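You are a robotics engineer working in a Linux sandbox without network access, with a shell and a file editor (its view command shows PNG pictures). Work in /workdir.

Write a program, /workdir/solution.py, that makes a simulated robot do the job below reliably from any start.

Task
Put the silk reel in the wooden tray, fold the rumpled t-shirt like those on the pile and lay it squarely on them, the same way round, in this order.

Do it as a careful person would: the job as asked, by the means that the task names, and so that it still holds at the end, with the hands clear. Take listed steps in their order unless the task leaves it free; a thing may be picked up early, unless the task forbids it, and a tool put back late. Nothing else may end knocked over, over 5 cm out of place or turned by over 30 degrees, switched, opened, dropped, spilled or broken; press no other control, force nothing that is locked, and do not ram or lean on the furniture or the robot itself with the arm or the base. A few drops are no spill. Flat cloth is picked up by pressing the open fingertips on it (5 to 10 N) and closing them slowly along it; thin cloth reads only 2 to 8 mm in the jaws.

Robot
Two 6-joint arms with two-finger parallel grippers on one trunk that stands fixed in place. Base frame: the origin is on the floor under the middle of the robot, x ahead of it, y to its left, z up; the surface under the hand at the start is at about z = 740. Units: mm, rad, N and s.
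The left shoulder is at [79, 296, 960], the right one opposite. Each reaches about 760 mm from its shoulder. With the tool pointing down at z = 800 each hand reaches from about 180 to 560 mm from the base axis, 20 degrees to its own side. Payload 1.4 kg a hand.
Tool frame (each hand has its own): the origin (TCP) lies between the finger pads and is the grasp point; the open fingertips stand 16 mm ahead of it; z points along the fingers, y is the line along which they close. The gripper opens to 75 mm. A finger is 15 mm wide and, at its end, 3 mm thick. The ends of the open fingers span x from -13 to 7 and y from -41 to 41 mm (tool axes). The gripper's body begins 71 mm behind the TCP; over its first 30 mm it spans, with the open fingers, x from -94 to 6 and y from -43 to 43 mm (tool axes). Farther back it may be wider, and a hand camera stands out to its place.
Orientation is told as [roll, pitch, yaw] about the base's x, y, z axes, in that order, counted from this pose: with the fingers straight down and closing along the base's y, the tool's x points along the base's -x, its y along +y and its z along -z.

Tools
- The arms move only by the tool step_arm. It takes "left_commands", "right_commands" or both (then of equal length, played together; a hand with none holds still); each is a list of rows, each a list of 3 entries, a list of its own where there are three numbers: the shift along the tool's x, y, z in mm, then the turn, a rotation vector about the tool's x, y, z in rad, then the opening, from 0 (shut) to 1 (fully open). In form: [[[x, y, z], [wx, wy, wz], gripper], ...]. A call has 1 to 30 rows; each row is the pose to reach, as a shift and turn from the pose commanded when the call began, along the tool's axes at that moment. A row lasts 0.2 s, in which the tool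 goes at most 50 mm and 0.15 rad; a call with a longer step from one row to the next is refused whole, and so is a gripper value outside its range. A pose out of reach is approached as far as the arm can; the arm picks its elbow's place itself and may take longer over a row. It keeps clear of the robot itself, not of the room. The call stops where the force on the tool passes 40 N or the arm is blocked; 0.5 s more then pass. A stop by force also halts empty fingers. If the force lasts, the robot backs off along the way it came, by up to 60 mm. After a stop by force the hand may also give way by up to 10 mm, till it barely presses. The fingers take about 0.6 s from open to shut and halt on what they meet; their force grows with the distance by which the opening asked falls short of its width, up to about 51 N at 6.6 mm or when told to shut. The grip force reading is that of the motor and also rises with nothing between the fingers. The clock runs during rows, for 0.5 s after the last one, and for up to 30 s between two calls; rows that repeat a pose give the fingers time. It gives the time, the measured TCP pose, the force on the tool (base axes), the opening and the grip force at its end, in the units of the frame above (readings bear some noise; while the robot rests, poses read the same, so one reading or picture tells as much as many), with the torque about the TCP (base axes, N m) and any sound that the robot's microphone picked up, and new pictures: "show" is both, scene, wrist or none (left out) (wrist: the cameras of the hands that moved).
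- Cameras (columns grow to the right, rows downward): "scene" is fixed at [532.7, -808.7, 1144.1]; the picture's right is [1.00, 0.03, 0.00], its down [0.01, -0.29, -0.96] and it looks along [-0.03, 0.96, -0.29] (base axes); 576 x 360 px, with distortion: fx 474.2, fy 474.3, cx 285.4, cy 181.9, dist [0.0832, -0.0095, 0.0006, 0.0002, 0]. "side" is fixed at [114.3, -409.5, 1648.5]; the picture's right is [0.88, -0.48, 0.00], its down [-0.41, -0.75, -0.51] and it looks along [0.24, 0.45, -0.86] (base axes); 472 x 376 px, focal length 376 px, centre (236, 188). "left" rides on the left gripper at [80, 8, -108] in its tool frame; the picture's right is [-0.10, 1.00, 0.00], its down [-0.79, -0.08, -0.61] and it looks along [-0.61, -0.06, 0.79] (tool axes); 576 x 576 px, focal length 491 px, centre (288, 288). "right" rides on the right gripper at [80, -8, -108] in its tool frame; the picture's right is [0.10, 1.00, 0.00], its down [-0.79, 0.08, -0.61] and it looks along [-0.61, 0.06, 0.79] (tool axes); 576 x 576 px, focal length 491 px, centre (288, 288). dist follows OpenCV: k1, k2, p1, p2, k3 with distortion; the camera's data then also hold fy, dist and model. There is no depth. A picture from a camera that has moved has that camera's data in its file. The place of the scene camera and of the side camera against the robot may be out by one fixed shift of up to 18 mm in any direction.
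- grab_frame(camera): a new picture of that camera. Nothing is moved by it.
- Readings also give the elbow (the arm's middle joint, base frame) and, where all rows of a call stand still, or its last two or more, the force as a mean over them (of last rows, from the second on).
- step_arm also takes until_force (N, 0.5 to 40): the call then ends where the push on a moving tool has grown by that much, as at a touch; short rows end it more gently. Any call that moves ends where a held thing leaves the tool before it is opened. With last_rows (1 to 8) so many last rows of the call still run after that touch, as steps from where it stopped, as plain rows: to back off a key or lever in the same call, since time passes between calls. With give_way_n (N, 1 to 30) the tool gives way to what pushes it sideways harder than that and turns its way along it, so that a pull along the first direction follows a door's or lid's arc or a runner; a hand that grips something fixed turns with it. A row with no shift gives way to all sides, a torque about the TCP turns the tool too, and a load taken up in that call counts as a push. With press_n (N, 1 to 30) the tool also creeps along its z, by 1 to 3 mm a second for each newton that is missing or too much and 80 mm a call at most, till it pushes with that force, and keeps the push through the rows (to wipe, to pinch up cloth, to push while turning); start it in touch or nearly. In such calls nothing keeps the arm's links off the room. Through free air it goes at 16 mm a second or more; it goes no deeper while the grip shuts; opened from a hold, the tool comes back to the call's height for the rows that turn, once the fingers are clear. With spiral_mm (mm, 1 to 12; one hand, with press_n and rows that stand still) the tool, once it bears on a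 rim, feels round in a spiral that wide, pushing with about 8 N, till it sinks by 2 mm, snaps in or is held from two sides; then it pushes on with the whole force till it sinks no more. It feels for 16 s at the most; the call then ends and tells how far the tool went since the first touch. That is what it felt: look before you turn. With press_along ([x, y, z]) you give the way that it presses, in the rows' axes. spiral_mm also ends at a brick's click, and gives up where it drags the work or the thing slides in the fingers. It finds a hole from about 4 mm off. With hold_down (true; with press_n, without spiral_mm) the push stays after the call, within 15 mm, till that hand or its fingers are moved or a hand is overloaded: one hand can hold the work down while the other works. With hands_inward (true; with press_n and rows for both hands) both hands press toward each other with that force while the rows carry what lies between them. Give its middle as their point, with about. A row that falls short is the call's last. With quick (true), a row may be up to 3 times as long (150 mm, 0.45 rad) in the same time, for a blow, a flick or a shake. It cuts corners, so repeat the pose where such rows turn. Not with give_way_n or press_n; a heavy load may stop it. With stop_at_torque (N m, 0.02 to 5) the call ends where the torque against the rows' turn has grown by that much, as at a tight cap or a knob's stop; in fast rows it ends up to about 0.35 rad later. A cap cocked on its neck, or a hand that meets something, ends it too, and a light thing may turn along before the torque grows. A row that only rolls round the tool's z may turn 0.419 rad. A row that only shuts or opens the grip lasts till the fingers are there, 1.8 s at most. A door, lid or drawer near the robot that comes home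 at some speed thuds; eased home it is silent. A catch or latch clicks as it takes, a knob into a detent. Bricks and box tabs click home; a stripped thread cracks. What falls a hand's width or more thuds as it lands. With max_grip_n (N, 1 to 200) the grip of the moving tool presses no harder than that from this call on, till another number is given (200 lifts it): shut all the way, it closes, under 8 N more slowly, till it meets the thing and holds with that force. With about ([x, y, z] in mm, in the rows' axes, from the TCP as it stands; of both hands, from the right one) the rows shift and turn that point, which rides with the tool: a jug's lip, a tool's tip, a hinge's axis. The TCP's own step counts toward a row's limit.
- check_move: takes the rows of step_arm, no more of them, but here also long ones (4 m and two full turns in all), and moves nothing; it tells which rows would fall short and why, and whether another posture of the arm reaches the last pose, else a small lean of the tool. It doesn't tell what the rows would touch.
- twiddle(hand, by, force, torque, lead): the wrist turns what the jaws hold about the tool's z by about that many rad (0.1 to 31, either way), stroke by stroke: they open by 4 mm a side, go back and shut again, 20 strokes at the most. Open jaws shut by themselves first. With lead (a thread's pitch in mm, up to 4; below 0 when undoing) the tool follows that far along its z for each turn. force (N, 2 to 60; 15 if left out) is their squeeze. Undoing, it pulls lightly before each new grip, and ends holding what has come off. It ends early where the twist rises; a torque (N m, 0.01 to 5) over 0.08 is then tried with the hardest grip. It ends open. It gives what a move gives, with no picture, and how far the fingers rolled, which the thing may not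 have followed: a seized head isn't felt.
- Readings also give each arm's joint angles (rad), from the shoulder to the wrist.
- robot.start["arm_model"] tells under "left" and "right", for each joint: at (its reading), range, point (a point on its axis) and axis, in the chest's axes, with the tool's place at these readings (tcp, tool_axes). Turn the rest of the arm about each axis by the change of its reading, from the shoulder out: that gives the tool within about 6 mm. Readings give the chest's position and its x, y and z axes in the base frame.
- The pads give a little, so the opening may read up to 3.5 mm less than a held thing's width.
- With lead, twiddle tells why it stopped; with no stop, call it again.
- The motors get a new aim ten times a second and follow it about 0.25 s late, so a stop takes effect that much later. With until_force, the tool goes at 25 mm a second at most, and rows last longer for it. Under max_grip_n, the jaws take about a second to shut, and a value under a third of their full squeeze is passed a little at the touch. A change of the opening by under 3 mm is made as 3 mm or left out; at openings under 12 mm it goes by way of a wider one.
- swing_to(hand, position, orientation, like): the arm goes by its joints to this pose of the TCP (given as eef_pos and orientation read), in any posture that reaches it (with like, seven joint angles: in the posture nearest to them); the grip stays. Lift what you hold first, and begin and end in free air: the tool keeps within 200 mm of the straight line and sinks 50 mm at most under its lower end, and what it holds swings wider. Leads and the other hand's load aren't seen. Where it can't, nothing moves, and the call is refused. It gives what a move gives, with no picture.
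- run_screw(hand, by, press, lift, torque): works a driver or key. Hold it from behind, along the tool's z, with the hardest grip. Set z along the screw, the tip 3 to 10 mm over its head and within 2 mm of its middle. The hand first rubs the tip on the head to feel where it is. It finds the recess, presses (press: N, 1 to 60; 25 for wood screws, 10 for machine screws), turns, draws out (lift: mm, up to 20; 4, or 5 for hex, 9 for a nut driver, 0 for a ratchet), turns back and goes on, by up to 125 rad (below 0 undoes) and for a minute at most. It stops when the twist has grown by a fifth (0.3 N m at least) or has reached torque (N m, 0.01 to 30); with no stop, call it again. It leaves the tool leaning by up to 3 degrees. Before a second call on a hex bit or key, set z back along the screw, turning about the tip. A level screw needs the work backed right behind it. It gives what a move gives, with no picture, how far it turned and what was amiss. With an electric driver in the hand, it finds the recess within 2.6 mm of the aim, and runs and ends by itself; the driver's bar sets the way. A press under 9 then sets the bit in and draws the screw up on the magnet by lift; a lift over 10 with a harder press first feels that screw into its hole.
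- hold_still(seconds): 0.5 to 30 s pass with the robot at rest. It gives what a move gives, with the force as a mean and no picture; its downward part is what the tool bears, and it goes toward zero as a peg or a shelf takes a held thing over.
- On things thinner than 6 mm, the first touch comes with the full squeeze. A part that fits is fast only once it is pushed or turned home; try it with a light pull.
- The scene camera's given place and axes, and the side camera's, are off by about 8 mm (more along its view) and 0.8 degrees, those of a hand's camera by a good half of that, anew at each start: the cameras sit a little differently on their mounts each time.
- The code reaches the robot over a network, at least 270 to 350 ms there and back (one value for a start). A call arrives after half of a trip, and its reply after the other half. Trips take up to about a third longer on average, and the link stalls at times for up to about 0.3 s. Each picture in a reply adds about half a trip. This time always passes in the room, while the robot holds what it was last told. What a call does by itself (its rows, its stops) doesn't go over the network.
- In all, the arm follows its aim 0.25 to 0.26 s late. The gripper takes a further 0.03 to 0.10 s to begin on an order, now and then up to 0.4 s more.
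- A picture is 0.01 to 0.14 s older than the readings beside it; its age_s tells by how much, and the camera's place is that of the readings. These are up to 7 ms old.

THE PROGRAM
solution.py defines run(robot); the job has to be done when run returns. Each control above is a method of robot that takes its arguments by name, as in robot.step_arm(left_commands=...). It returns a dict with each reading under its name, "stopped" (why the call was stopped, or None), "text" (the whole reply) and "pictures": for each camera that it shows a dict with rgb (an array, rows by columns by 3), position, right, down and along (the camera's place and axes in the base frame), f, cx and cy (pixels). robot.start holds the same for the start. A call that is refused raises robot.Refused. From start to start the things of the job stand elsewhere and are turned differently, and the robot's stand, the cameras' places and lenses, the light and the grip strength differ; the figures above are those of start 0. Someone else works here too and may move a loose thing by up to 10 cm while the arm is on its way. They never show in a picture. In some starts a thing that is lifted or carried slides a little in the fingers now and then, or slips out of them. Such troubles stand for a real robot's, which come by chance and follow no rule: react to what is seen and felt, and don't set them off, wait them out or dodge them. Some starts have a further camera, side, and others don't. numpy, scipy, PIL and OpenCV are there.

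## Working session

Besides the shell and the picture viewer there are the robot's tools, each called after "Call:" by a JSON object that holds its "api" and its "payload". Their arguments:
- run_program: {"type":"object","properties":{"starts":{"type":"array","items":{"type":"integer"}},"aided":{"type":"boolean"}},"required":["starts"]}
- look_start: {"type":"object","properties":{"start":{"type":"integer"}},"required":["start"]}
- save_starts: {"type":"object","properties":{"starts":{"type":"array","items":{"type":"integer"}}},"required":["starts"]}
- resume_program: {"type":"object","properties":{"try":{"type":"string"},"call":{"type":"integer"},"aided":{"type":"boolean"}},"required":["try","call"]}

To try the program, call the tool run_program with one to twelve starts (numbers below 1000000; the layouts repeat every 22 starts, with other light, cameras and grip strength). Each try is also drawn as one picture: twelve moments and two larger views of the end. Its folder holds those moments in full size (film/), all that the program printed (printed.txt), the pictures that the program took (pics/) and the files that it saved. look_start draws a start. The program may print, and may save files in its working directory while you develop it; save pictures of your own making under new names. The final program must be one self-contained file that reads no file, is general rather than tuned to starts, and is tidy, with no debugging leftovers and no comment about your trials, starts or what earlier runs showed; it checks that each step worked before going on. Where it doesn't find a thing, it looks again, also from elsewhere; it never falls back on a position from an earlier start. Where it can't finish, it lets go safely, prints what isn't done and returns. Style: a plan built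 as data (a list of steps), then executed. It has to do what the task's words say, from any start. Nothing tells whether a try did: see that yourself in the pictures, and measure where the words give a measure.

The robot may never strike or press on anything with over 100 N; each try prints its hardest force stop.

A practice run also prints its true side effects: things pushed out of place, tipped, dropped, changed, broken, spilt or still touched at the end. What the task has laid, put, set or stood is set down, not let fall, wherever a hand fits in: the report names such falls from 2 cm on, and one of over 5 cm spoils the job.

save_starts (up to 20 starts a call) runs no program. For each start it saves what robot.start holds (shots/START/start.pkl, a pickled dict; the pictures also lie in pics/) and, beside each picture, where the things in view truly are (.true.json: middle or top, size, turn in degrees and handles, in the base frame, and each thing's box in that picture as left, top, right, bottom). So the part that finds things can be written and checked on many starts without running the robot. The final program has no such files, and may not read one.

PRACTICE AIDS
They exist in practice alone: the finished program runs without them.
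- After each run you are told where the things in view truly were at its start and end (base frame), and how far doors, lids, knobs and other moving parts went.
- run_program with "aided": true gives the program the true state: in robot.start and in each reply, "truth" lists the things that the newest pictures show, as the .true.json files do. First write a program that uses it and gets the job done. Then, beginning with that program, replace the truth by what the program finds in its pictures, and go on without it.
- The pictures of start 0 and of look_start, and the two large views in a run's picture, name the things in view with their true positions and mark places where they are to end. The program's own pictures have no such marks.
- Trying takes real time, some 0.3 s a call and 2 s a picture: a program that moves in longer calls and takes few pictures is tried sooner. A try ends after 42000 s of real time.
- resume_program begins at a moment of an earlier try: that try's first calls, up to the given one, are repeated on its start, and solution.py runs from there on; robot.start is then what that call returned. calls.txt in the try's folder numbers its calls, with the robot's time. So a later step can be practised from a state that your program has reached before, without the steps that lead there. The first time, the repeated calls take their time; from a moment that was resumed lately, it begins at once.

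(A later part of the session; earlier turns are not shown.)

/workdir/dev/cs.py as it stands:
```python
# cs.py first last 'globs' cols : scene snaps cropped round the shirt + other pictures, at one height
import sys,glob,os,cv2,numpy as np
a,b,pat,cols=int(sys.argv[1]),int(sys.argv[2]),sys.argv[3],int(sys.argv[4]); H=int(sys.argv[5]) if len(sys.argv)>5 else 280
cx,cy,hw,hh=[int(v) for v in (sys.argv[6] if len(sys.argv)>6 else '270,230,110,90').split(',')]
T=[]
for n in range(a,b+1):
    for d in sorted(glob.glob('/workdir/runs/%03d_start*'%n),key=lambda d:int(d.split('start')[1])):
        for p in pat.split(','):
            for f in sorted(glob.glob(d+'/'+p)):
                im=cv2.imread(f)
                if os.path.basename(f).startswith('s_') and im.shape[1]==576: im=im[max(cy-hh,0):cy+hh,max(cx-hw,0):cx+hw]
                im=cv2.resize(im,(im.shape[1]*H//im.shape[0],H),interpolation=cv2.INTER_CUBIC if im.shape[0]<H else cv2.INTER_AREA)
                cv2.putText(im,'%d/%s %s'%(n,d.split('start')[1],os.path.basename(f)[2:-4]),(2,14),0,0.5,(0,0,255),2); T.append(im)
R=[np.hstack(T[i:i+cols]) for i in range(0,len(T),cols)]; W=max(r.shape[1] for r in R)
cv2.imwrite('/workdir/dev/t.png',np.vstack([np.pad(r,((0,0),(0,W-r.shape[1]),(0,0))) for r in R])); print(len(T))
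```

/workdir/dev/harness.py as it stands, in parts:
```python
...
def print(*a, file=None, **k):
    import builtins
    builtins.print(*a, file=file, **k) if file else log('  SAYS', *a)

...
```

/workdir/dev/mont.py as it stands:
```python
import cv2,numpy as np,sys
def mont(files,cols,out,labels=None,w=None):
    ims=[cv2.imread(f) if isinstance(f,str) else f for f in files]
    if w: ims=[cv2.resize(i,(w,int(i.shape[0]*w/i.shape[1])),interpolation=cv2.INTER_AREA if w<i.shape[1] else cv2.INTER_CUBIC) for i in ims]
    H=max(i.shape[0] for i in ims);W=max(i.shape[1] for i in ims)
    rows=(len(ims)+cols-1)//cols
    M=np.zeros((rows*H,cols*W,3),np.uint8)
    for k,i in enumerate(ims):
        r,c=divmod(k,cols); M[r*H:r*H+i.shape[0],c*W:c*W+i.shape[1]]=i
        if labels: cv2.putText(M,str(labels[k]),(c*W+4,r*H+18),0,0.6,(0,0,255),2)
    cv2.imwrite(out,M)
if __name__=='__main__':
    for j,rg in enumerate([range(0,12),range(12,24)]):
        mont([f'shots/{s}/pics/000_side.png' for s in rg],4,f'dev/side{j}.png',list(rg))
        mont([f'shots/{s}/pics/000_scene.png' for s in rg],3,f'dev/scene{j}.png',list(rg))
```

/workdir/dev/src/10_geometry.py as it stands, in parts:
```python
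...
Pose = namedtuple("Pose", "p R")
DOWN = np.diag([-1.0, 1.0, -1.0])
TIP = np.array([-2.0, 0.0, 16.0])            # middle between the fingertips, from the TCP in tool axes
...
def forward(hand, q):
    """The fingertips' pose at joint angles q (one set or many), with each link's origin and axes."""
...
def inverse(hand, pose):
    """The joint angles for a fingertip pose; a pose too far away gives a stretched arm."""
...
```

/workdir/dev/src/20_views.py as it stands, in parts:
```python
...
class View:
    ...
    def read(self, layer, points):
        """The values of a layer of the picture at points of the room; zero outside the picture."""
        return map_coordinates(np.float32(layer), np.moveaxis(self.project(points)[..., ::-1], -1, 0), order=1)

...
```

```bash
cd /workdir/dev; cat fake.py | head -80; ls /workdir/runs/085_start57 /workdir/runs/085_start57/film; head -c 1500 /workdir/runs/085_start57/calls.txt; ls /workdir/runs/085_start57/pics | tail -5; df -h /workdir | tail -1
```

```text
# dry run: ideal robot, pictures replayed; only to catch coding errors
import sys,os,pickle,numpy as np,json,glob
from scipy.spatial.transform import Rotation as Rot
s=int(sys.argv[1]);d=f'/tmp/dry_start{s}';os.makedirs(d,exist_ok=True);os.chdir(d)
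if os.path.exists('log.txt'): os.remove('log.txt')
st=pickle.load(open(f'/workdir/shots/{s%22}/start.pkl','rb'));st['truth']=json.load(open(f'/workdir/shots/{s%22}/pics/000_side.true.json'))['things']
D=np.diag([-1.,1,-1])
class R:
    class Refused(Exception): pass
    start=st
    def __init__(s): s.r=dict(st)
    def step_arm(s,**k):
        r=dict(s.r);r['pictures']={}
        for h in('left','right'):
            if h+'_commands' in k:
                rows=k[h+'_commands'];assert 1<=len(rows)<=30
                a=np.array([[0,0,0]]+[x[0] for x in rows]);assert np.linalg.norm(np.diff(a,axis=0),axis=1).max()<=50,('step',a)
                w=Rot.from_rotvec([[0,0,0]]+[x[1] for x in rows]);assert (w[:-1].inv()*w[1:]).magnitude().max()<=.15,'turn'
                assert all(0<=x[2]<=1 for x in rows)
                A=Rot.from_euler('xyz',r[h+'_orientation']).as_matrix()@D
                r[h+'_eef_pos']=list(np.array(r[h+'_eef_pos'])+A@rows[-1][0]);r[h+'_orientation']=list(Rot.from_matrix(A@w[-1].as_matrix()@D).as_euler('xyz'))
                r[h+'_gripper_width']=max(R.thick,rows[-1][2]*75)
                if k.get('show')=='wrist':
                    p=st['pictures'][h];A0=Rot.from_euler('xyz',st[h+'_orientation']).as_matrix()@D;A=Rot.from_euler('xyz',r[h+'_orientation']).as_matrix()@D;T=A@A0.T
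                    q=dict(p,position=np.array(r[h+'_eef_pos'])+T@(p['position']-st[h+'_eef_pos']),right=T@p['right'],down=T@p['down'],along=T@p['along'])
                    sys.path.insert(0,'/workdir/dev');from vis import project;import cv2
                    u,v=np.meshgrid(np.arange(576)-287.5,np.arange(576)-287.5);dd=u[...,None]*q['right']+v[...,None]*q['down']+491.1*q['along']
                    P=q['position']+dd*((742-q['position'][2])/np.minimum(dd[...,2:],-1));c=st['pictures']['side'];a,b=project(c,P)
                    q['rgb']=cv2.remap(c['rgb'],a.astype('f4'),b.astype('f4'),1);r['pictures'][h]=q
        s.r=r;return r
    def check_move(s,**k): return {'text':'every row is in reach'}
    def swing_to(s,**k): return dict(s.r,pictures={})
    def grab_frame(s,camera): return {'pictures':{camera:st['pictures'][camera]},'text':'','stopped':None}
    def hold_still(s,seconds): return dict(s.r,pictures={})
g={};exec(compile(open('/workdir/solution.py').read(),'solution.py','exec'),g);g['calibrate']=lambda *a:999;g['find_fingers']=None
_A=g['Arm'].__init__
def init(s,*h):
    _A(s,*h);import cv2;s.clear=np.zeros((576,576),'u1');cv2.fillPoly(s.clear,[np.array(g['CLEAR_OF_GRIPPER'])],1);s.clear[:]=1
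g['Arm'].__init__=init
SH={4:[(195,92),(220,57),(220,-57),(173,-140),(92,-255),(10,-193),(27,-159),(-220,-156),(-220,92)],8:[(195,92),(220,57),(220,-57),(195,-92),(-220,-92),(-220,92)],14:[(110,92),(110,-92),(-90,-92),(-112,-57),(-112,57),(-90,92)]}
_see=g['see_shirt']
def see(job,frame,targets,level):
    _see(job,frame,targets,level)
    if level in SH: job.shirt=g['outlines'](g['painted'](frame.placed(np.array(SH[level]))))[0]
g['see_shirt']=see;g['edge_shift']=lambda *a:0.0
T={t['name'].split()[0]:t for t in st['truth'] if 'centre' in t}
import json;T=json.load(open('/workdir/dev/layouts.json'))[str(s%22)];where={'reel':np.array(T['silk']['centre'][:2])}
def fake(f,place):
    real=g[f]
    def h(views): real(views);return g['Sight'](g['Frame'](place(),0.),True)
    g[f]=h
fake('find_reel',lambda:where['reel']);fake('find_tray',lambda:T['wooden']['centre']);fake('find_pile',lambda:T['folded']['centre'])
_carry=g['carry_reel']
def carry(job):
    R.thick=30;r=_carry(job);R.thick=7.2;where['reel']=job.reel.frame.origin;return r
def _old(job):
    R.thick=30;_carry(job);R.thick=7.2;where['reel']=job.reel.frame.origin
g['carry_reel']=carry;R.thick=7.2;g['is_over_tray']=lambda *a:True
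g['run'](R())
/workdir/runs/085_start57:
cal.pkl
calls.txt
film
film.png
h_113_l.jpg
h_113_r.jpg
log.txt
o_056_s.jpg
o_081_a.jpg
o_101_b.jpg
o_122_c.jpg
o_999_end.jpg
p_058_Al.jpg
p_058_Ar.jpg
p_083_Bl.jpg
p_083_Br.jpg
p_103_Cl.jpg
p_103_Cr.jpg
p_128_Dl.jpg
p_128_Dr.jpg
pics
printed.txt
rec.pkl
s_164_end.jpg
solution.py
state_A.pkl
state_B.pkl
state_C.pkl
state_D.pkl
state_R.pkl
state_S.pkl
w_999_end.jpg

/workdir/runs/085_start57/film:
00_0s.png
01_17s.png
02_37s.png
03_63s.png
04_83s.png
05_103s.png
06_131s.png
07_156s.png
08_188s.png
09_237s.png
10_279s.png
11_301s.png
1 1.1 s swing_to
2 2.1 s swing_to
3 2.4 s check_move
4 4.8 s step_arm
5 5.5 s check_move
6 7.2 s step_arm
7 7.9 s check_move
8 10.5 s step_arm
9 11.3 s check_move
10 13.5 s step_arm
11 14.2 s check_move
12 17.4 s step_arm
13 18.2 s check_move
14 20.2 s step_arm
15 20.9 s check_move
16 22.9 s step_arm
17 23.7 s check_move
18 25.3 s step_arm
19 31.1 s check_move
20 33.7 s step_arm
21 34.4 s check_move
22 36.6 s step_arm
23 37.5 s check_move
24 40.3 s step_arm
25 41.1 s check_move
26 43.3 s step_arm
27 44.4 s check_move
28 46.2 s step_arm
29 47.0 s check_move
30 49.2 s step_arm
31 51.5 s step_arm
32 51.8 s check_move
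33 53.6 s step_arm
34 54.0 s check_move
35 57.8 s step_arm
36 58.5 s check_move
37 60.1 s step_arm
38 60.5 s check_move
39 61.9 s step_arm
40 63.3 s step_arm
41 63.7 s check_move
42 65.7 s step_arm
43 66.2 s check_move
44 69.8 s step_arm
45 70.5 s check_move
46 72.9 s step_arm
47 73.9 s check_move
48 77.5 s step_arm
49 78.2 s check_move
50 80.4 s step_arm
51 81.2 s check_move
52 83.2 s step_arm
53 84.1 s check_move
54 85.9 s step_arm
55 86.8 s check_move
56 89.4 s step_arm
57 97.0 s check_move
58 100.4 s step_arm
59 101.2 s check_move
60 102.8 s step_arm
61 103.1 s check_move
62 104.1 s step_arm
63 106.1 s step_arm
64 113.5 s step_arm
65 113.9 s check_move
66 116.0 s step_arm
67 116.5 s check_move
68 120.9 s step_arm
69 125.1 s step_arm
70 125.6 s check_move
71 131.0 s step_arm
72 132.8 s step_arm
73 133.2 s check_move
74 135.0 s step_arm
75 135.3 s check_move
76 13197_left.png
197_right.json
197_right.png
198_scene.json
198_scene.png
/dev/vda        252G   14G   68G  17% /
```

```bash
cd /workdir/dev; cat rec.py | head -30; cat > /tmp/body.py <<'E'
import sys,pickle,glob,re,numpy as np
g={};exec(''.join(open(f).read() for f in sorted(glob.glob('/workdir/dev/src/*.py'))),g);globals().update(g)
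np.set_printoptions(precision=2,suppress=True,linewidth=200)
def load(run):
    f=open('/workdir/runs/%s/rec.pkl'%run,'rb');L=[]
    while 1:
        try: n,k,r=pickle.load(f);r.pop('pictures');L.append((n,k,r))
        except EOFError: return L
for run,calls in (('085_start65',(179,180)),('084_start43',(168,169,170)),('084_start35',(144,145))):
    L=load(run)
    for c in calls:
        n,k,r=L[c];prev=[x for x in L[:c] if 'left_eef_pos' in x[2]][-1][2]
        R=Rotation.from_euler('xyz',prev['left_orientation']).as_matrix()@DOWN;p=np.array(prev['left_eef_pos'])
        print(run,c,n,len(k['left_commands']),{a:str(b)[:150] for a,b in r.items() if 'short' in a or 'left' in a})
        for i,row in enumerate(k['left_commands']):
            R2=R@Rotation.from_rotvec(row[1]).as_matrix();P=Pose(p+R@row[0]+R2@TIP,R2);q=inverse('left',P)
            if i>4 and i%1==0 and i<17: _,o,_=forward('left',q);print('  ',i+1,P.p.round(),q,'elbow',o[2].round(),'wr',o[3].round(),o[4].round())
E
python3 /tmp/body.py
```

```text
import glob,pickle,time,sys,os
exec(''.join(open(f).read() for f in sorted(glob.glob('/workdir/dev/src/[0-8]*.py'))))
np.set_printoptions(precision=2,suppress=True,linewidth=170)
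from mont import mont
def load(run):
    f=open(f'/workdir/runs/{run}/rec.pkl','rb');R=[]
    while True:
        try: R.append(pickle.load(f))
        except EOFError: return R
def decoded(r):
    r=dict(r);r['pictures']={n:{**p,'rgb':cv2.imdecode(p['rgb'],1)} for n,p in r['pictures'].items()};return r
class Fake: pass
class Replay:
    def __init__(s,run,n=8):
        s.R=load(run);f=Fake();f.start=decoded(s.R[0][2]);s.rig=Rig(f)
        if os.path.exists(f'/workdir/runs/{run}/cal.pkl'):
            for h,(e,c) in pickle.load(open(f'/workdir/runs/{run}/cal.pkl','rb')).items(): s.rig.arms[h].errors,s.rig.arms[h].clear=e,c
        else: calibrate(s.rig.arms,s.views(range(n)))
    def views(s,idx):
        V=[]
        for i in idx:
            if 'left_eef_pos' in s.R[i][2]: s.rig.reply=decoded(s.R[i][2]);V+=s.rig.views()
        return V
def ortho(views,x0,x1,y0,y1,step=1.0,h=2.0,grid=50):
    size=(int((x1-x0)/step),int((y1-y0)/step));acc=np.zeros(size[::-1]+(3,),'f4');W=np.zeros(size[::-1],'f4')
    for v in views:
        d=v.depths(h);w=cv2.distanceTransform(np.pad(v.arm.clear[1:-1,1:-1],1),cv2.DIST_L2,3).clip(0,40)/40*(300/d)**4
        w=v.warp(w.astype('f4'),(x0,y0),size,step,h)**2;acc+=v.warp(v.rgb,(x0,y0),size,step,h)*w[...,None];W+=w
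    im=(acc/(W[...,None]+1e-12)).astype('u1')[...,::-1].transpose(1,0,2)[::-1,::-1].copy()
    if grid:
085_start65 179 check_move 19 {'left hand would fall short': "row 11, 12 (row 11: the arm would meet the robot's body; short by 4.0 mm and 0.07 rad; another posture of the arm reaches the last pose)"}
   6 [ 344. -384.  855.] [-1.2   1.22  0.88 -0.1   0.31  1.31] elbow [ 157.   50. 1050.] wr [ 244. -175.  976.] [ 269. -237.  944.]
   7 [ 351. -387.  852.] [-1.17  1.25  0.89 -0.19  0.23  1.22] elbow [ 165.   51. 1043.] wr [ 257. -169.  962.] [ 284. -233.  934.]
   8 [ 357. -397.  850.] [-1.2   1.33  0.85 -0.33  0.32  1.18] elbow [ 161.   43. 1024.] wr [ 247. -177.  935.] [ 273. -243.  915.]
   9 [ 360. -403.  848.] [-1.22  1.4   0.8  -0.47  0.42  1.15] elbow [ 156.   37. 1004.] wr [ 237. -182.  907.] [ 262. -250.  895.]
   10 [ 361. -402.  846.] [-1.24  1.48  0.76 -0.62  0.52  1.11] elbow [151.  32. 983.] wr [ 225. -185.  878.] [ 248. -255.  874.]
   11 [ 359. -395.  843.] [-1.27  1.56  0.72 -0.77  0.63  1.08] elbow [145.  29. 962.] wr [ 212. -186.  848.] [ 234. -256.  853.]
   12 [ 364. -390.  836.] [-1.27  1.61  0.68 -0.8   0.67  1.08] elbow [145.  29. 950.] wr [ 212. -185.  834.] [ 234. -255.  841.]
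   13 [ 379. -389.  824.] [-1.24  1.61  0.65 -0.71  0.62  1.12] elbow [153.  32. 948.] wr [ 228. -182.  839.] [ 253. -252.  840.]
   14 [ 389. -392.  825.] [-1.19  1.56  0.69 -0.63  0.45  1.14] elbow [167.  37. 962.] wr [ 252. -174.  854.] [ 280. -243.  851.]
   15 [ 397. -391.  823.] [-1.14  1.51  0.73 -0.56  0.29  1.16] elbow [179.  43. 975.] wr [ 275. -165.  869.] [ 306. -232.  860.]
   16 [ 408. -391.  807.] [-1.1   1.58  0.59 -0.4   0.19  1.21] elbow [189.  47. 958.] wr [ 297. -164.  871.] [ 330. -228.  857.]
   17 [ 413. -390.  798.] [-1.09  1.63  0.49 -0.31  0.18  1.3 ] elbow [191.  49. 944.] wr [ 303. -164.  869.] [ 336. -228.  852.]
085_start65 180 check_move 22 {}
   6 [ 338. -385.  859.] [-1.18  1.2   0.99 -0.25  0.19  1.31] elbow [ 162.   55. 1057.] wr [ 252. -162.  964.] [ 278. -226.  937.]
   7 [ 340. -387.  856.] [-1.17  1.22  1.01 -0.36  0.17  1.18] elbow [ 163.   53. 1051.] wr [ 253. -160.  949.] [ 280. -225.  927.]
   8 [ 342. -389.  855.] [-1.17  1.24  1.03 -0.46  0.15  1.05] elbow [ 165.   52. 1046.] wr [ 253. -157.  935.] [ 281. -223.  918.]
   9 [ 344. -389.  854.] [-1.17  1.26  1.05 -0.57  0.13  0.93] elbow [ 167.   50. 1041.] wr [ 254. -154.  921.] [ 282. -221.  909.]
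   10 [ 347. -390.  852.] [-1.17  1.29  1.04 -0.67  0.14  0.86] elbow [ 167.   48. 1032.] wr [ 253. -153.  905.] [ 281. -220.  898.]
   11 [ 354. -392.  848.] [-1.18  1.36  0.99 -0.74  0.23  0.95] elbow [ 166.   42. 1014.] wr [ 248. -157.  883.] [ 276. -225.  880.]
   12 [ 359. -392.  844.] [-1.19  1.43  0.94 -0.82  0.32  1.03] elbow [164.  38. 997.] wr [ 242. -160.  862.] [ 269. -229.  863.]
   13 [ 368. -393.  837.] [-1.17  1.45  0.89 -0.74  0.26  1.12] elbow [171.  41. 991.] wr [ 257. -159.  863.] [ 286. -227.  861.]
   14 [ 378. -393.  830.] [-1.12  1.46  0.84 -0.62  0.14  1.21] elbow [182.  45. 990.] wr [ 278. -156.  873.] [ 310. -223.  865.]
   15 [ 386. -390.  824.] [-1.09  1.46  0.78 -0.49  0.04  1.3 ] elbow [192.  50. 988.] wr [ 298. -152.  882.] [ 332. -217.  869.]
   16 [ 390. -391.  819.] [-1.1   1.47  0.74 -0.4   0.12  1.35] elbow [188.  48. 987.] wr [ 294. -159.  890.] [ 327. -223.  872.]
   17 [ 392. -391.  815.] [-1.14  1.47  0.69 -0.31  0.27  1.37] elbow [179.  44. 985.] wr [ 279. -171.  897.] [ 309. -235.  876.]
084_start43 168 check_move 18 {'left hand would fall short': "row 7, 8, 9, 10, 11, 12, 13 (row 7: the arm would meet the robot's body; short by 10.0 mm and 0.122 rad; another posture of the arm reaches the last p"}
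   6 [ 319. -403.  863.] [-1.29  1.28  0.88 -0.26  0.51  1.39] elbow [ 136.   38. 1036.] wr [ 202. -190.  951.] [ 221. -257.  927.]
   7 [ 322. -412.  860.] [-1.29  1.35  0.84 -0.43  0.5   1.27] elbow [ 138.   33. 1017.] wr [ 203. -191.  921.] [ 223. -261.  907.]
   8 [ 325. -416.  859.] [-1.29  1.43  0.81 -0.61  0.49  1.14] elbow [139.  30. 997.] wr [ 204. -190.  892.] [ 225. -261.  887.]
   9 [ 327. -415.  858.] [-1.28  1.5   0.78 -0.78  0.48  1.02] elbow [140.  28. 977.] wr [ 204. -187.  863.] [ 225. -258.  868.]
   10 [ 328. -408.  857.] [-1.28  1.58  0.75 -0.95  0.48  0.9 ] elbow [141.  28. 958.] wr [ 204. -183.  834.] [ 225. -252.  848.]
   11 [ 336. -405.  848.] [-1.26  1.64  0.68 -0.98  0.43  0.94] elbow [147.  31. 941.] wr [ 215. -178.  817.] [ 237. -247.  833.]
   12 [ 350. -404.  835.] [-1.22  1.71  0.59 -0.92  0.37  1.06] elbow [157.  36. 924.] wr [ 233. -173.  805.] [ 258. -242.  820.]
   13 [ 368. -407.  834.] [-1.17  1.69  0.56 -0.79  0.24  1.17] elbow [171.  41. 928.] wr [ 260. -169.  821.] [ 289. -237.  829.]
   14 [ 383. -408.  829.] [-1.13  1.67  0.52 -0.63  0.18  1.23] elbow [180.  44. 934.] wr [ 279. -169.  841.] [ 310. -236.  842.]
   15 [ 394. -405.  817.] [-1.12  1.67  0.46 -0.45  0.19  1.27] elbow [183.  45. 934.] wr [ 286. -171.  856.] [ 318. -237.  848.]
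   16 [ 402. -400.  798.] [-1.12  1.71  0.37 -0.32  0.25  1.34] elbow [182.  46. 924.] wr [ 288. -173.  857.] [ 319. -238.  843.]
   17 [ 410. -393.  784.] [-1.11  1.77  0.24 -0.19  0.25  1.45] elbow [184.  51. 907.] wr [ 294. -170.  856.] [ 326. -235.  837.]
084_start43 169 check_move 25 {'left hand would fall short': "row 8, 9, 10, 11, 12, 13, 14 (row 8: the arm would meet the robot's body; short by 7.0 mm and 0.175 rad; another posture of the arm reaches the last p"}
   6 [ 320. -404.  865.] [-1.28  1.27  0.92 -0.31  0.48  1.53] elbow [ 138.   39. 1038.] wr [ 205. -185.  944.] [ 225. -253.  921.]
   7 [ 321. -409.  862.] [-1.27  1.32  0.91 -0.44  0.44  1.39] elbow [ 141.   37. 1027.] wr [ 209. -183.  924.] [ 231. -252.  908.]
   8 [ 323. -412.  860.] [-1.26  1.36  0.91 -0.57  0.4   1.25] elbow [ 145.   35. 1016.] wr [ 214. -181.  905.] [ 236. -251.  896.]
   9 [ 325. -413.  859.] [-1.25  1.4   0.9  -0.69  0.36  1.12] elbow [ 148.   34. 1005.] wr [ 217. -178.  886.] [ 240. -248.  884.]
   10 [ 327. -411.  858.] [-1.24  1.44  0.89 -0.81  0.32  0.99] elbow [151.  33. 994.] wr [ 221. -174.  868.] [ 245. -244.  872.]
   11 [ 329. -407.  858.] [-1.23  1.48  0.89 -0.93  0.28  0.86] elbow [153.  33. 984.] wr [ 224. -169.  851.] [ 248. -239.  861.]
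   12 [ 334. -406.  852.] [-1.23  1.53  0.83 -0.95  0.32  0.89] elbow [154.  32. 971.] wr [ 225. -171.  839.] [ 249. -240.  850.]
   13 [ 343. -405.  842.] [-1.24  1.58  0.75 -0.9   0.39  1.  ] elbow [153.  32. 956.] wr [ 224. -175.  830.] [ 248. -244.  840.]
   14 [ 353. -405.  836.] [-1.22  1.62  0.69 -0.84  0.4   1.11] elbow [156.  33. 947.] wr [ 232. -176.  827.] [ 257. -245.  835.]
   15 [ 366. -409.  836.] [-1.17  1.61  0.65 -0.73  0.25  1.2 ] elbow [170.  38. 950.] wr [ 258. -171.  841.] [ 287. -239.  844.]
   16 [ 377. -408.  837.] [-1.12  1.6   0.62 -0.63  0.1   1.28] elbow [183.  44. 953.] wr [ 283. -165.  854.] [ 316. -231.  852.]
   17 [ 381. -409.  832.] [-1.14  1.59  0.58 -0.5   0.19  1.36] elbow [179.  42. 955.] wr [ 278. -172.  867.] [ 309. -239.  860.]
084_start43 170 check_move 30 {}
   6 [ 324. -404.  863.] [-1.18  1.26  0.83 -0.14  0.1   1.38] elbow [ 163.   49. 1040.] wr [ 255. -175.  969.] [ 281. -239.  941.]
   7 [ 329. -408.  862.] [-1.15  1.31  0.81 -0.28 -0.02  1.14] elbow [ 172.   48. 1028.] wr [ 269. -171.  950.] [ 298. -236.  929.]
   8 [ 332. -408.  862.] [-1.14  1.33  0.8  -0.34 -0.07  1.02] elbow [ 176.   49. 1022.] wr [ 275. -168.  940.] [ 306. -234.  924.]
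   9 [ 335. -408.  862.] [-1.13  1.36  0.8  -0.4  -0.13  0.91] elbow [ 180.   49. 1016.] wr [ 282. -166.  931.] [ 313. -231.  918.]
   10 [ 346. -408.  851.] [-1.13  1.39  0.78 -0.41 -0.04  1.01] elbow [ 179.   47. 1007.] wr [ 280. -167.  919.] [ 311. -233.  906.]
   11 [ 368. -405.  828.] [-1.13  1.46  0.68 -0.33  0.1   1.23] elbow [180.  44. 989.] wr [ 281. -171.  906.] [ 312. -236.  888.]
   12 [ 380. -402.  817.] [-1.13  1.51  0.6  -0.25  0.16  1.34] elbow [182.  44. 976.] wr [ 285. -174.  901.] [ 315. -238.  880.]
   13 [ 393. -399.  804.] [-1.12  1.6   0.44 -0.14  0.19  1.41] elbow [184.  45. 951.] wr [ 292. -176.  894.] [ 323. -239.  870.]
   14 [ 400. -398.  800.] [-1.09  1.66  0.38 -0.23  0.1   1.15] elbow [190.  49. 935.] wr [ 303. -169.  878.] [ 336. -233.  861.]
   15 [ 411. -391.  789.] [-1.08  1.7   0.33 -0.21  0.13  1.15] elbow [192.  51. 925.] wr [ 308. -166.  870.] [ 341. -230.  852.]
   16 [ 412. -389.  782.] [-1.08  1.71  0.31 -0.19  0.12  1.05] elbow [192.  52. 923.] wr [ 309. -166.  869.] [ 342. -229.  850.]
   17 [ 410. -387.  777.] [-1.08  1.72  0.31 -0.19  0.1   0.92] elbow [193.  52. 922.] wr [ 309. -166.  869.] [ 343. -229.  850.]
084_start35 144 check_move 20 {'left hand would fall short': "row 10, 11, 12, 13, 14 (row 10: the arm would meet the robot's body; short by 7.0 mm and 0.175 rad; another posture of the arm reaches the last pose)"}
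   6 [ 292. -409.  920.] [-1.33  1.17  0.84 -0.12  0.53  1.2 ] elbow [ 122.   44. 1063.] wr [ 180. -196. 1013.] [ 196. -264.  990.]
   7 [ 305. -408.  908.] [-1.31  1.19  0.88 -0.19  0.5   1.3 ] elbow [ 129.   44. 1059.] wr [ 193. -191.  995.] [ 212. -259.  973.]
   8 [ 319. -406.  895.] [-1.27  1.21  0.92 -0.29  0.42  1.32] elbow [ 139.   45. 1053.] wr [ 211. -184.  974.] [ 232. -252.  955.]
   9 [ 323. -408.  891.] [-1.27  1.24  0.93 -0.4   0.42  1.2 ] elbow [ 141.   42. 1045.] wr [ 211. -183.  956.] [ 233. -252.  942.]
   10 [ 325. -409.  888.] [-1.27  1.28  0.94 -0.52  0.43  1.06] elbow [ 141.   40. 1037.] wr [ 210. -182.  938.] [ 232. -252.  930.]
   11 [ 328. -408.  885.] [-1.27  1.31  0.94 -0.64  0.43  0.91] elbow [ 141.   37. 1028.] wr [ 209. -181.  920.] [ 230. -251.  918.]
   12 [ 330. -405.  883.] [-1.27  1.34  0.95 -0.76  0.44  0.77] elbow [ 141.   35. 1019.] wr [ 207. -179.  902.] [ 229. -249.  905.]
   13 [ 337. -405.  878.] [-1.28  1.43  0.84 -0.81  0.52  0.78] elbow [140.  30. 996.] wr [ 204. -186.  882.] [ 225. -256.  890.]
   14 [ 343. -403.  871.] [-1.3   1.54  0.71 -0.84  0.63  0.83] elbow [137.  27. 969.] wr [ 199. -193.  862.] [ 219. -263.  873.]
   15 [ 354. -403.  867.] [-1.28  1.53  0.7  -0.75  0.61  0.96] elbow [143.  29. 972.] wr [ 210. -192.  870.] [ 231. -263.  876.]
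   16 [ 366. -403.  864.] [-1.25  1.48  0.73 -0.63  0.56  1.12] elbow [150.  32. 983.] wr [ 224. -189.  885.] [ 248. -259.  884.]
   17 [ 376. -402.  853.] [-1.21  1.49  0.71 -0.54  0.49  1.26] elbow [159.  35. 981.] wr [ 241. -184.  887.] [ 267. -253.  880.]
084_start35 145 check_move 22 {}
   6 [ 286. -407.  926.] [-1.34  1.12  0.99 -0.3   0.51  1.21] elbow [ 120.   49. 1075.] wr [ 176. -185. 1000.] [ 193. -255.  982.]
   7 [ 294. -405.  916.] [-1.33  1.15  1.01 -0.34  0.53  1.33] elbow [ 123.   47. 1069.] wr [ 180. -184.  985.] [ 197. -253.  967.]
   8 [ 303. -402.  906.] [-1.32  1.17  1.02 -0.38  0.56  1.46] elbow [ 125.   45. 1063.] wr [ 184. -182.  969.] [ 202. -252.  952.]
   9 [ 318. -405.  897.] [-1.27  1.2   0.97 -0.35  0.44  1.52] elbow [ 138.   45. 1055.] wr [ 207. -180.  964.] [ 229. -248.  945.]
   10 [ 324. -409.  892.] [-1.25  1.25  0.96 -0.45  0.38  1.42] elbow [ 145.   43. 1044.] wr [ 218. -177.  946.] [ 240. -247.  932.]
   11 [ 328. -411.  890.] [-1.24  1.3   0.96 -0.59  0.33  1.29] elbow [ 149.   41. 1032.] wr [ 224. -175.  924.] [ 248. -244.  918.]
   12 [ 331. -411.  888.] [-1.23  1.34  0.95 -0.72  0.29  1.17] elbow [ 154.   39. 1020.] wr [ 229. -171.  904.] [ 255. -241.  904.]
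   13 [ 334. -408.  887.] [-1.21  1.38  0.94 -0.85  0.24  1.05] elbow [ 158.   38. 1009.] wr [ 235. -167.  884.] [ 260. -236.  891.]
   14 [ 336. -403.  886.] [-1.2   1.43  0.94 -0.97  0.2   0.93] elbow [162.  38. 998.] wr [ 239. -162.  865.] [ 265. -230.  878.]
   15 [ 344. -405.  879.] [-1.17  1.45  0.88 -0.91  0.12  1.01] elbow [170.  40. 991.] wr [ 255. -161.  865.] [ 283. -228.  875.]
   16 [ 353. -407.  871.] [-1.14  1.47  0.82 -0.8   0.04  1.12] elbow [179.  43. 986.] wr [ 273. -160.  869.] [ 304. -226.  875.]
   17 [ 362. -406.  864.] [-1.11  1.49  0.76 -0.7  -0.04  1.23] elbow [187.  47. 981.] wr [ 289. -157.  873.] [ 323. -223.  875.]
```

```bash
cd /workdir/runs; for s in 66 44 84 68 45 46 47 55 57 61 65 185; do echo == $s L$((s%22)); grep -v '^#' 085_start$s/log.txt | sed -n '/^A t/,/^D t/p' | grep 'seen' | sed 's/.*sides/sides/' | cut -c1-200; done; cd ../dev; python3 cs.py 85 85 'o_*_b.jpg' 12 420
```

```text
== 66 L0
sides [249,315,351,415] top 23 TRUE [[-225,-144],[-210,41],[120,-50],[76,-213],[198,10]]
sides [189,429,148,418] top 46 TRUE [[-226,-51],[-212,25],[115,-66],[96,17],[196,-10]]
sides [176,183,177,205] top 57 TRUE [[-85,-31],[-70,43],[-50,-29],[57,-59],[-106,-4]]
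== 44 L0
sides [256,346,353,415] top 22 TRUE [[-222,-153],[-205,44],[116,-56],[120,-232],[203,15]]
sides [174,393,195,419] top 28 TRUE [[-217,-31],[-209,17],[107,-46],[121,30],[197,0]]
sides [207,184,186,194] top 39 TRUE [[-85,-4],[-77,45],[-31,-40],[-32,22],[-108,8]]
== 84 L18
sides [256,346,348,418] top 21 TRUE [[-225,-154],[-229,47],[108,-56],[118,-233],[201,16]]
sides [174,405,180,420] top 26 TRUE [[-223,-34],[-234,14],[102,-72],[112,37],[193,0]]
sides [191,193,184,207] top 41 TRUE [[-76,-10],[-90,34],[-27,-40],[-24,16],[-116,6]]
== 68 L2
sides [242,337,342,417] top 22 TRUE [[-237,-156],[-202,26],[112,-56],[90,-235],[190,5]]
sides [173,412,179,420] top 21 TRUE [[-238,-64],[-205,-2],[111,-69],[103,41],[187,-9]]
sides [196,203,177,206] top 36 TRUE [[-90,-36],[-52,23],[-58,-50],[-28,13],[-128,-12]]
== 45 L1
sides [243,339,343,412] top 28 TRUE [[-231,-125],[-194,39],[118,-49],[102,-228],[202,1]]
sides [193,400,180,410] top 28 TRUE [[-233,-61],[-194,17],[112,-72],[101,27],[197,-25]]
sides [173,197,187,207] top 38 TRUE [[-84,-42],[-46,33],[-47,-38],[-19,24],[-109,-2]]
== 46 L2
sides [242,342,359,414] top 21 TRUE [[-236,-159],[-206,26],[112,-54],[101,-242],[192,4]]
sides [177,415,184,414] top 28 TRUE [[-238,-60],[-206,5],[112,-70],[96,30],[191,-11]]
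sides [184,199,176,208] top 36 TRUE [[-91,-32],[-60,29],[-45,-51],[-14,8],[-113,-13]]
== 47 L3
sides [255,345,347,416] top 20 TRUE [[-223,-152],[-217,43],[116,-66],[115,-246],[207,-6]]
sides [195,410,175,416] top 27 TRUE [[-223,-67],[-219,24],[114,-78],[114,28],[205,-18]]
sides [191,198,196,214] top 43 TRUE [[-63,-54],[-58,43],[-27,-44],[-1,12],[-105,-17]]
== 55 L11
sides [251,337,340,424] top 29 TRUE [[-224,-157],[-200,30],[116,-46],[112,-237],[199,3]]
sides [167,399,164,421] top 29 TRUE [[-229,-48],[-203,-2],[108,-68],[105,36],[191,-23]]
sides [181,199,186,209] top 40 TRUE [[-82,-16],[-57,19],[-52,-33],[-25,26],[-122,-15]]
== 57 L13
sides [248,343,350,417] top 21 TRUE [[-242,-137],[-225,61],[103,-49],[95,-228],[188,10]]
sides [175,406,178,419] top 26 TRUE [[-230,-33],[-229,27],[101,-63],[94,37],[185,-2]]
sides [186,195,192,206] top 35 TRUE [[-91,-15],[-90,46],[-45,-34],[-29,28],[-125,11]]
== 61 L17
sides [253,335,321,413] top 30 TRUE [[-233,-142],[-231,40],[107,-61],[92,-220],[188,6]]
sides [165,430,133,412] top 36 TRUE [[-223,-50],[-234,-8],[106,-81],[89,6],[185,-13]]
sides [191,190,189,217] top 44 TRUE [[-78,-8],[-88,31],[-46,-53],[-22,-33],[-133,-11]]
== 65 L21
sides [258,333,332,412] top 21 TRUE [[-232,-147],[-227,40],[105,-65],[93,-229],[194,-4]]
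sides [175,407,175,413] top 28 TRUE [[-223,-54],[-230,-3],[105,-79],[103,29],[191,-16]]
sides [180,202,187,209] top 37 TRUE [[-75,-35],[-86,16],[-23,-55],[-23,11],[-114,-25]]
== 185 L9
sides [255,333,340,413] top 21 TRUE [[-225,-147],[-204,47],[112,-54],[95,-228],[203,5]]
sides [182,408,186,416] top 35 TRUE [[-213,-42],[-206,18],[111,-71],[111,22],[201,-13]]
sides [188,197,188,212] top 40 TRUE [[-71,-23],[-59,38],[-21,-43],[-10,8],[-107,-4]]
12
```

View /workdir/dev/t.png

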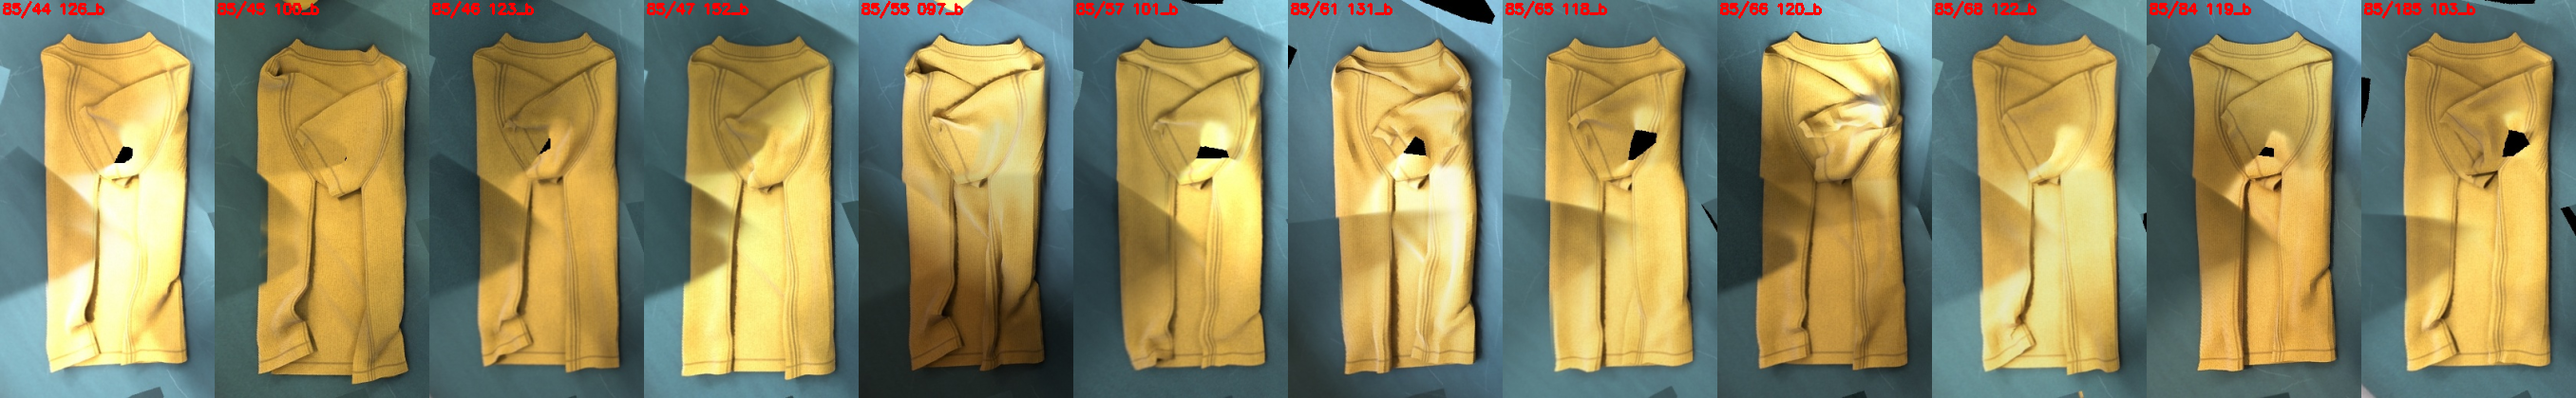

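```bash
cd /workdir/dev; cat cs.py; python3 - <<'E'
import cv2,glob,numpy as np
rows=[]
for tag in ('s','a'):
    ims=[]
    for s in (66,44,61,185):
        f=sorted(glob.glob(f'/workdir/runs/085_start{s}/o_*_{tag}.jpg'))[-1];im=cv2.imread(f);im=cv2.resize(im,(400,int(400*im.shape[0]/im.shape[1])));cv2.putText(im,str(s),(5,20),0,.7,(0,0,255),2);ims.append(im)
    rows.append(np.hstack(ims))
cv2.imwrite('t.png',np.vstack(rows))
E
for s in 66 44 61; do grep -v '^#' ../runs/085_start$s/log.txt | sed -n '/^A t/,/^C t/p' | cut -c1-170; done
```

```text
# cs.py first last 'globs' cols : scene snaps cropped round the shirt + other pictures, at one height
import sys,glob,os,cv2,numpy as np
a,b,pat,cols=int(sys.argv[1]),int(sys.argv[2]),sys.argv[3],int(sys.argv[4]); H=int(sys.argv[5]) if len(sys.argv)>5 else 280
cx,cy,hw,hh=[int(v) for v in (sys.argv[6] if len(sys.argv)>6 else '270,230,110,90').split(',')]
T=[]
for n in range(a,b+1):
    for d in sorted(glob.glob('/workdir/runs/%03d_start*'%n),key=lambda d:int(d.split('start')[1])):
        for p in pat.split(','):
            for f in sorted(glob.glob(d+'/'+p)):
                im=cv2.imread(f)
                if os.path.basename(f).startswith('s_') and im.shape[1]==576: im=im[max(cy-hh,0):cy+hh,max(cx-hw,0):cx+hw]
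                im=cv2.resize(im,(im.shape[1]*H//im.shape[0],H),interpolation=cv2.INTER_CUBIC if im.shape[0]<H else cv2.INTER_AREA)
                cv2.putText(im,'%d/%s %s'%(n,d.split('start')[1],os.path.basename(f)[2:-4]),(2,14),0,0.5,(0,0,255),2); T.append(im)
R=[np.hstack(T[i:i+cols]) for i in range(0,len(T),cols)]; W=max(r.shape[1] for r in R)
cv2.imwrite('/workdir/dev/t.png',np.vstack([np.pad(r,((0,0),(0,W-r.shape[1]),(0,0))) for r in R])); print(len(T))
A t 118.9
  place -125 [540,90] hem to 5
  pinch l-2 r-4 l off[0,-1,2] ang[-39,-16,0] w4.8 r off[-5,1,-2] ang[-11,17,0] w4.6
  hold l off[-3,-4,-6] ang[-91,-9,20] w3.1 r off[8,7,-2] ang[-41,-13,24] w2.7
  down l off[-3,-3,-2] ang[-115,-1,33] w3.1 r off[3,4,3] ang[-83,0,1] w2.7
  seen 4 area 107 a -224..213 [-149,94] [-151,96] [-208,98] [-141,101] sides [249,315,351,415] top 23 TRUE [[-225,-144],[-210,41],[120,-50],[76,-213],[198,10]]
B t 178.5
  pinch l-2 r+6 l off[3,-1,-3] ang[54,5,-1] w5.2 r off[3,0,4] ang[55,11,-1] w2.1
  hold l off[-2,0,1] ang[55,12,-8] w5.0 r off[2,3,0] ang[53,12,-3] w1.9
  seen 4 area 75 a -224..211 [-106,79] [-100,83] [-96,87] [-97,85] sides [189,429,148,418] top 46 TRUE [[-226,-51],[-212,25],[115,-66],[96,17],[196,-10]]
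  fit 1 [-214,-11] miss 2.5
C t 216.3
A t 124.0
  place -125 [540,70] hem to 5
  pinch l-0 r+0 l off[-1,-2,3] ang[-38,-17,0] w4.3 r off[-1,2,2] ang[-9,19,0] w3.2
  hold l off[-4,-3,-6] ang[-95,-10,21] w4.0 r off[6,3,-1] ang[-41,-12,22] w2.9
  down l off[-2,-4,2] ang[-116,2,35] w4.0 r off[1,1,1] ang[-85,2,1] w2.9
  seen 4 area 114 a -227..221 [-156,102] [-154,98] [-210,95] [-160,99] sides [256,346,353,415] top 22 TRUE [[-222,-153],[-205,44],[116,-56],[120,-232],[203,15]]
B t 187.9
   JUMP 2.00 [3, 0, 5] 15
  pinch l-2 r+2 l off[3,-3,-1] ang[55,5,-1] w2.2 r off[3,-2,6] ang[54,4,-1] w3.2
  hold l off[1,-1,0] ang[55,14,-11] w2.2 r off[-1,2,1] ang[52,9,-3] w2.2
  seen 4 area 75 a -224..211 [-102,77] [-95,80] [-101,83] [-108,86] sides [174,393,195,419] top 28 TRUE [[-217,-31],[-209,17],[107,-46],[121,30],[197,0]]
  fit 0 [-217,-11] miss 1.9
C t 244.8
A t 112.1
  place -125 [560,10] hem to 5
  pinch l-2 r-6 l off[2,-1,0] ang[-27,6,0] w3.9 r off[-1,1,-1] ang[-11,24,0] w2.9
  hold l off[-5,-5,-2] ang[-102,-9,24] w2.3 r off[4,2,-4] ang[-47,-12,22] w2.9
  down l off[-1,-7,5] ang[-104,19,43] w2.3 r off[5,4,4] ang[-93,2,2] w2.6
  seen 4 area 108 a -232..204 [-142,111] [-145,109] [-192,105] [-135,105] sides [253,335,321,413] top 30 TRUE [[-233,-142],[-231,40],[107,-61],[92,-220],[188,6]]
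B t 170.4
  pinch l+2 r+6 l off[3,-2,1] ang[53,7,-1] w1.6 r off[0,-5,0] ang[53,3,-1] w2.1
  pinch l+6 l off[7,-3,0] ang[53,7,-2] w3.9
  hold l off[-1,-1,0] ang[54,18,-17] w3.6 r off[1,3,1] ang[51,11,-4] w2.1
  seen 4 area 72 a -230..203 [-104,64] [-102,73] [-101,81] [-98,86] sides [165,430,133,412] top 36 TRUE [[-223,-50],[-234,-8],[106,-81],[89,6],[185,-13]]
  fit 2 [-221,-21] miss 2.4
C t 229.5
```

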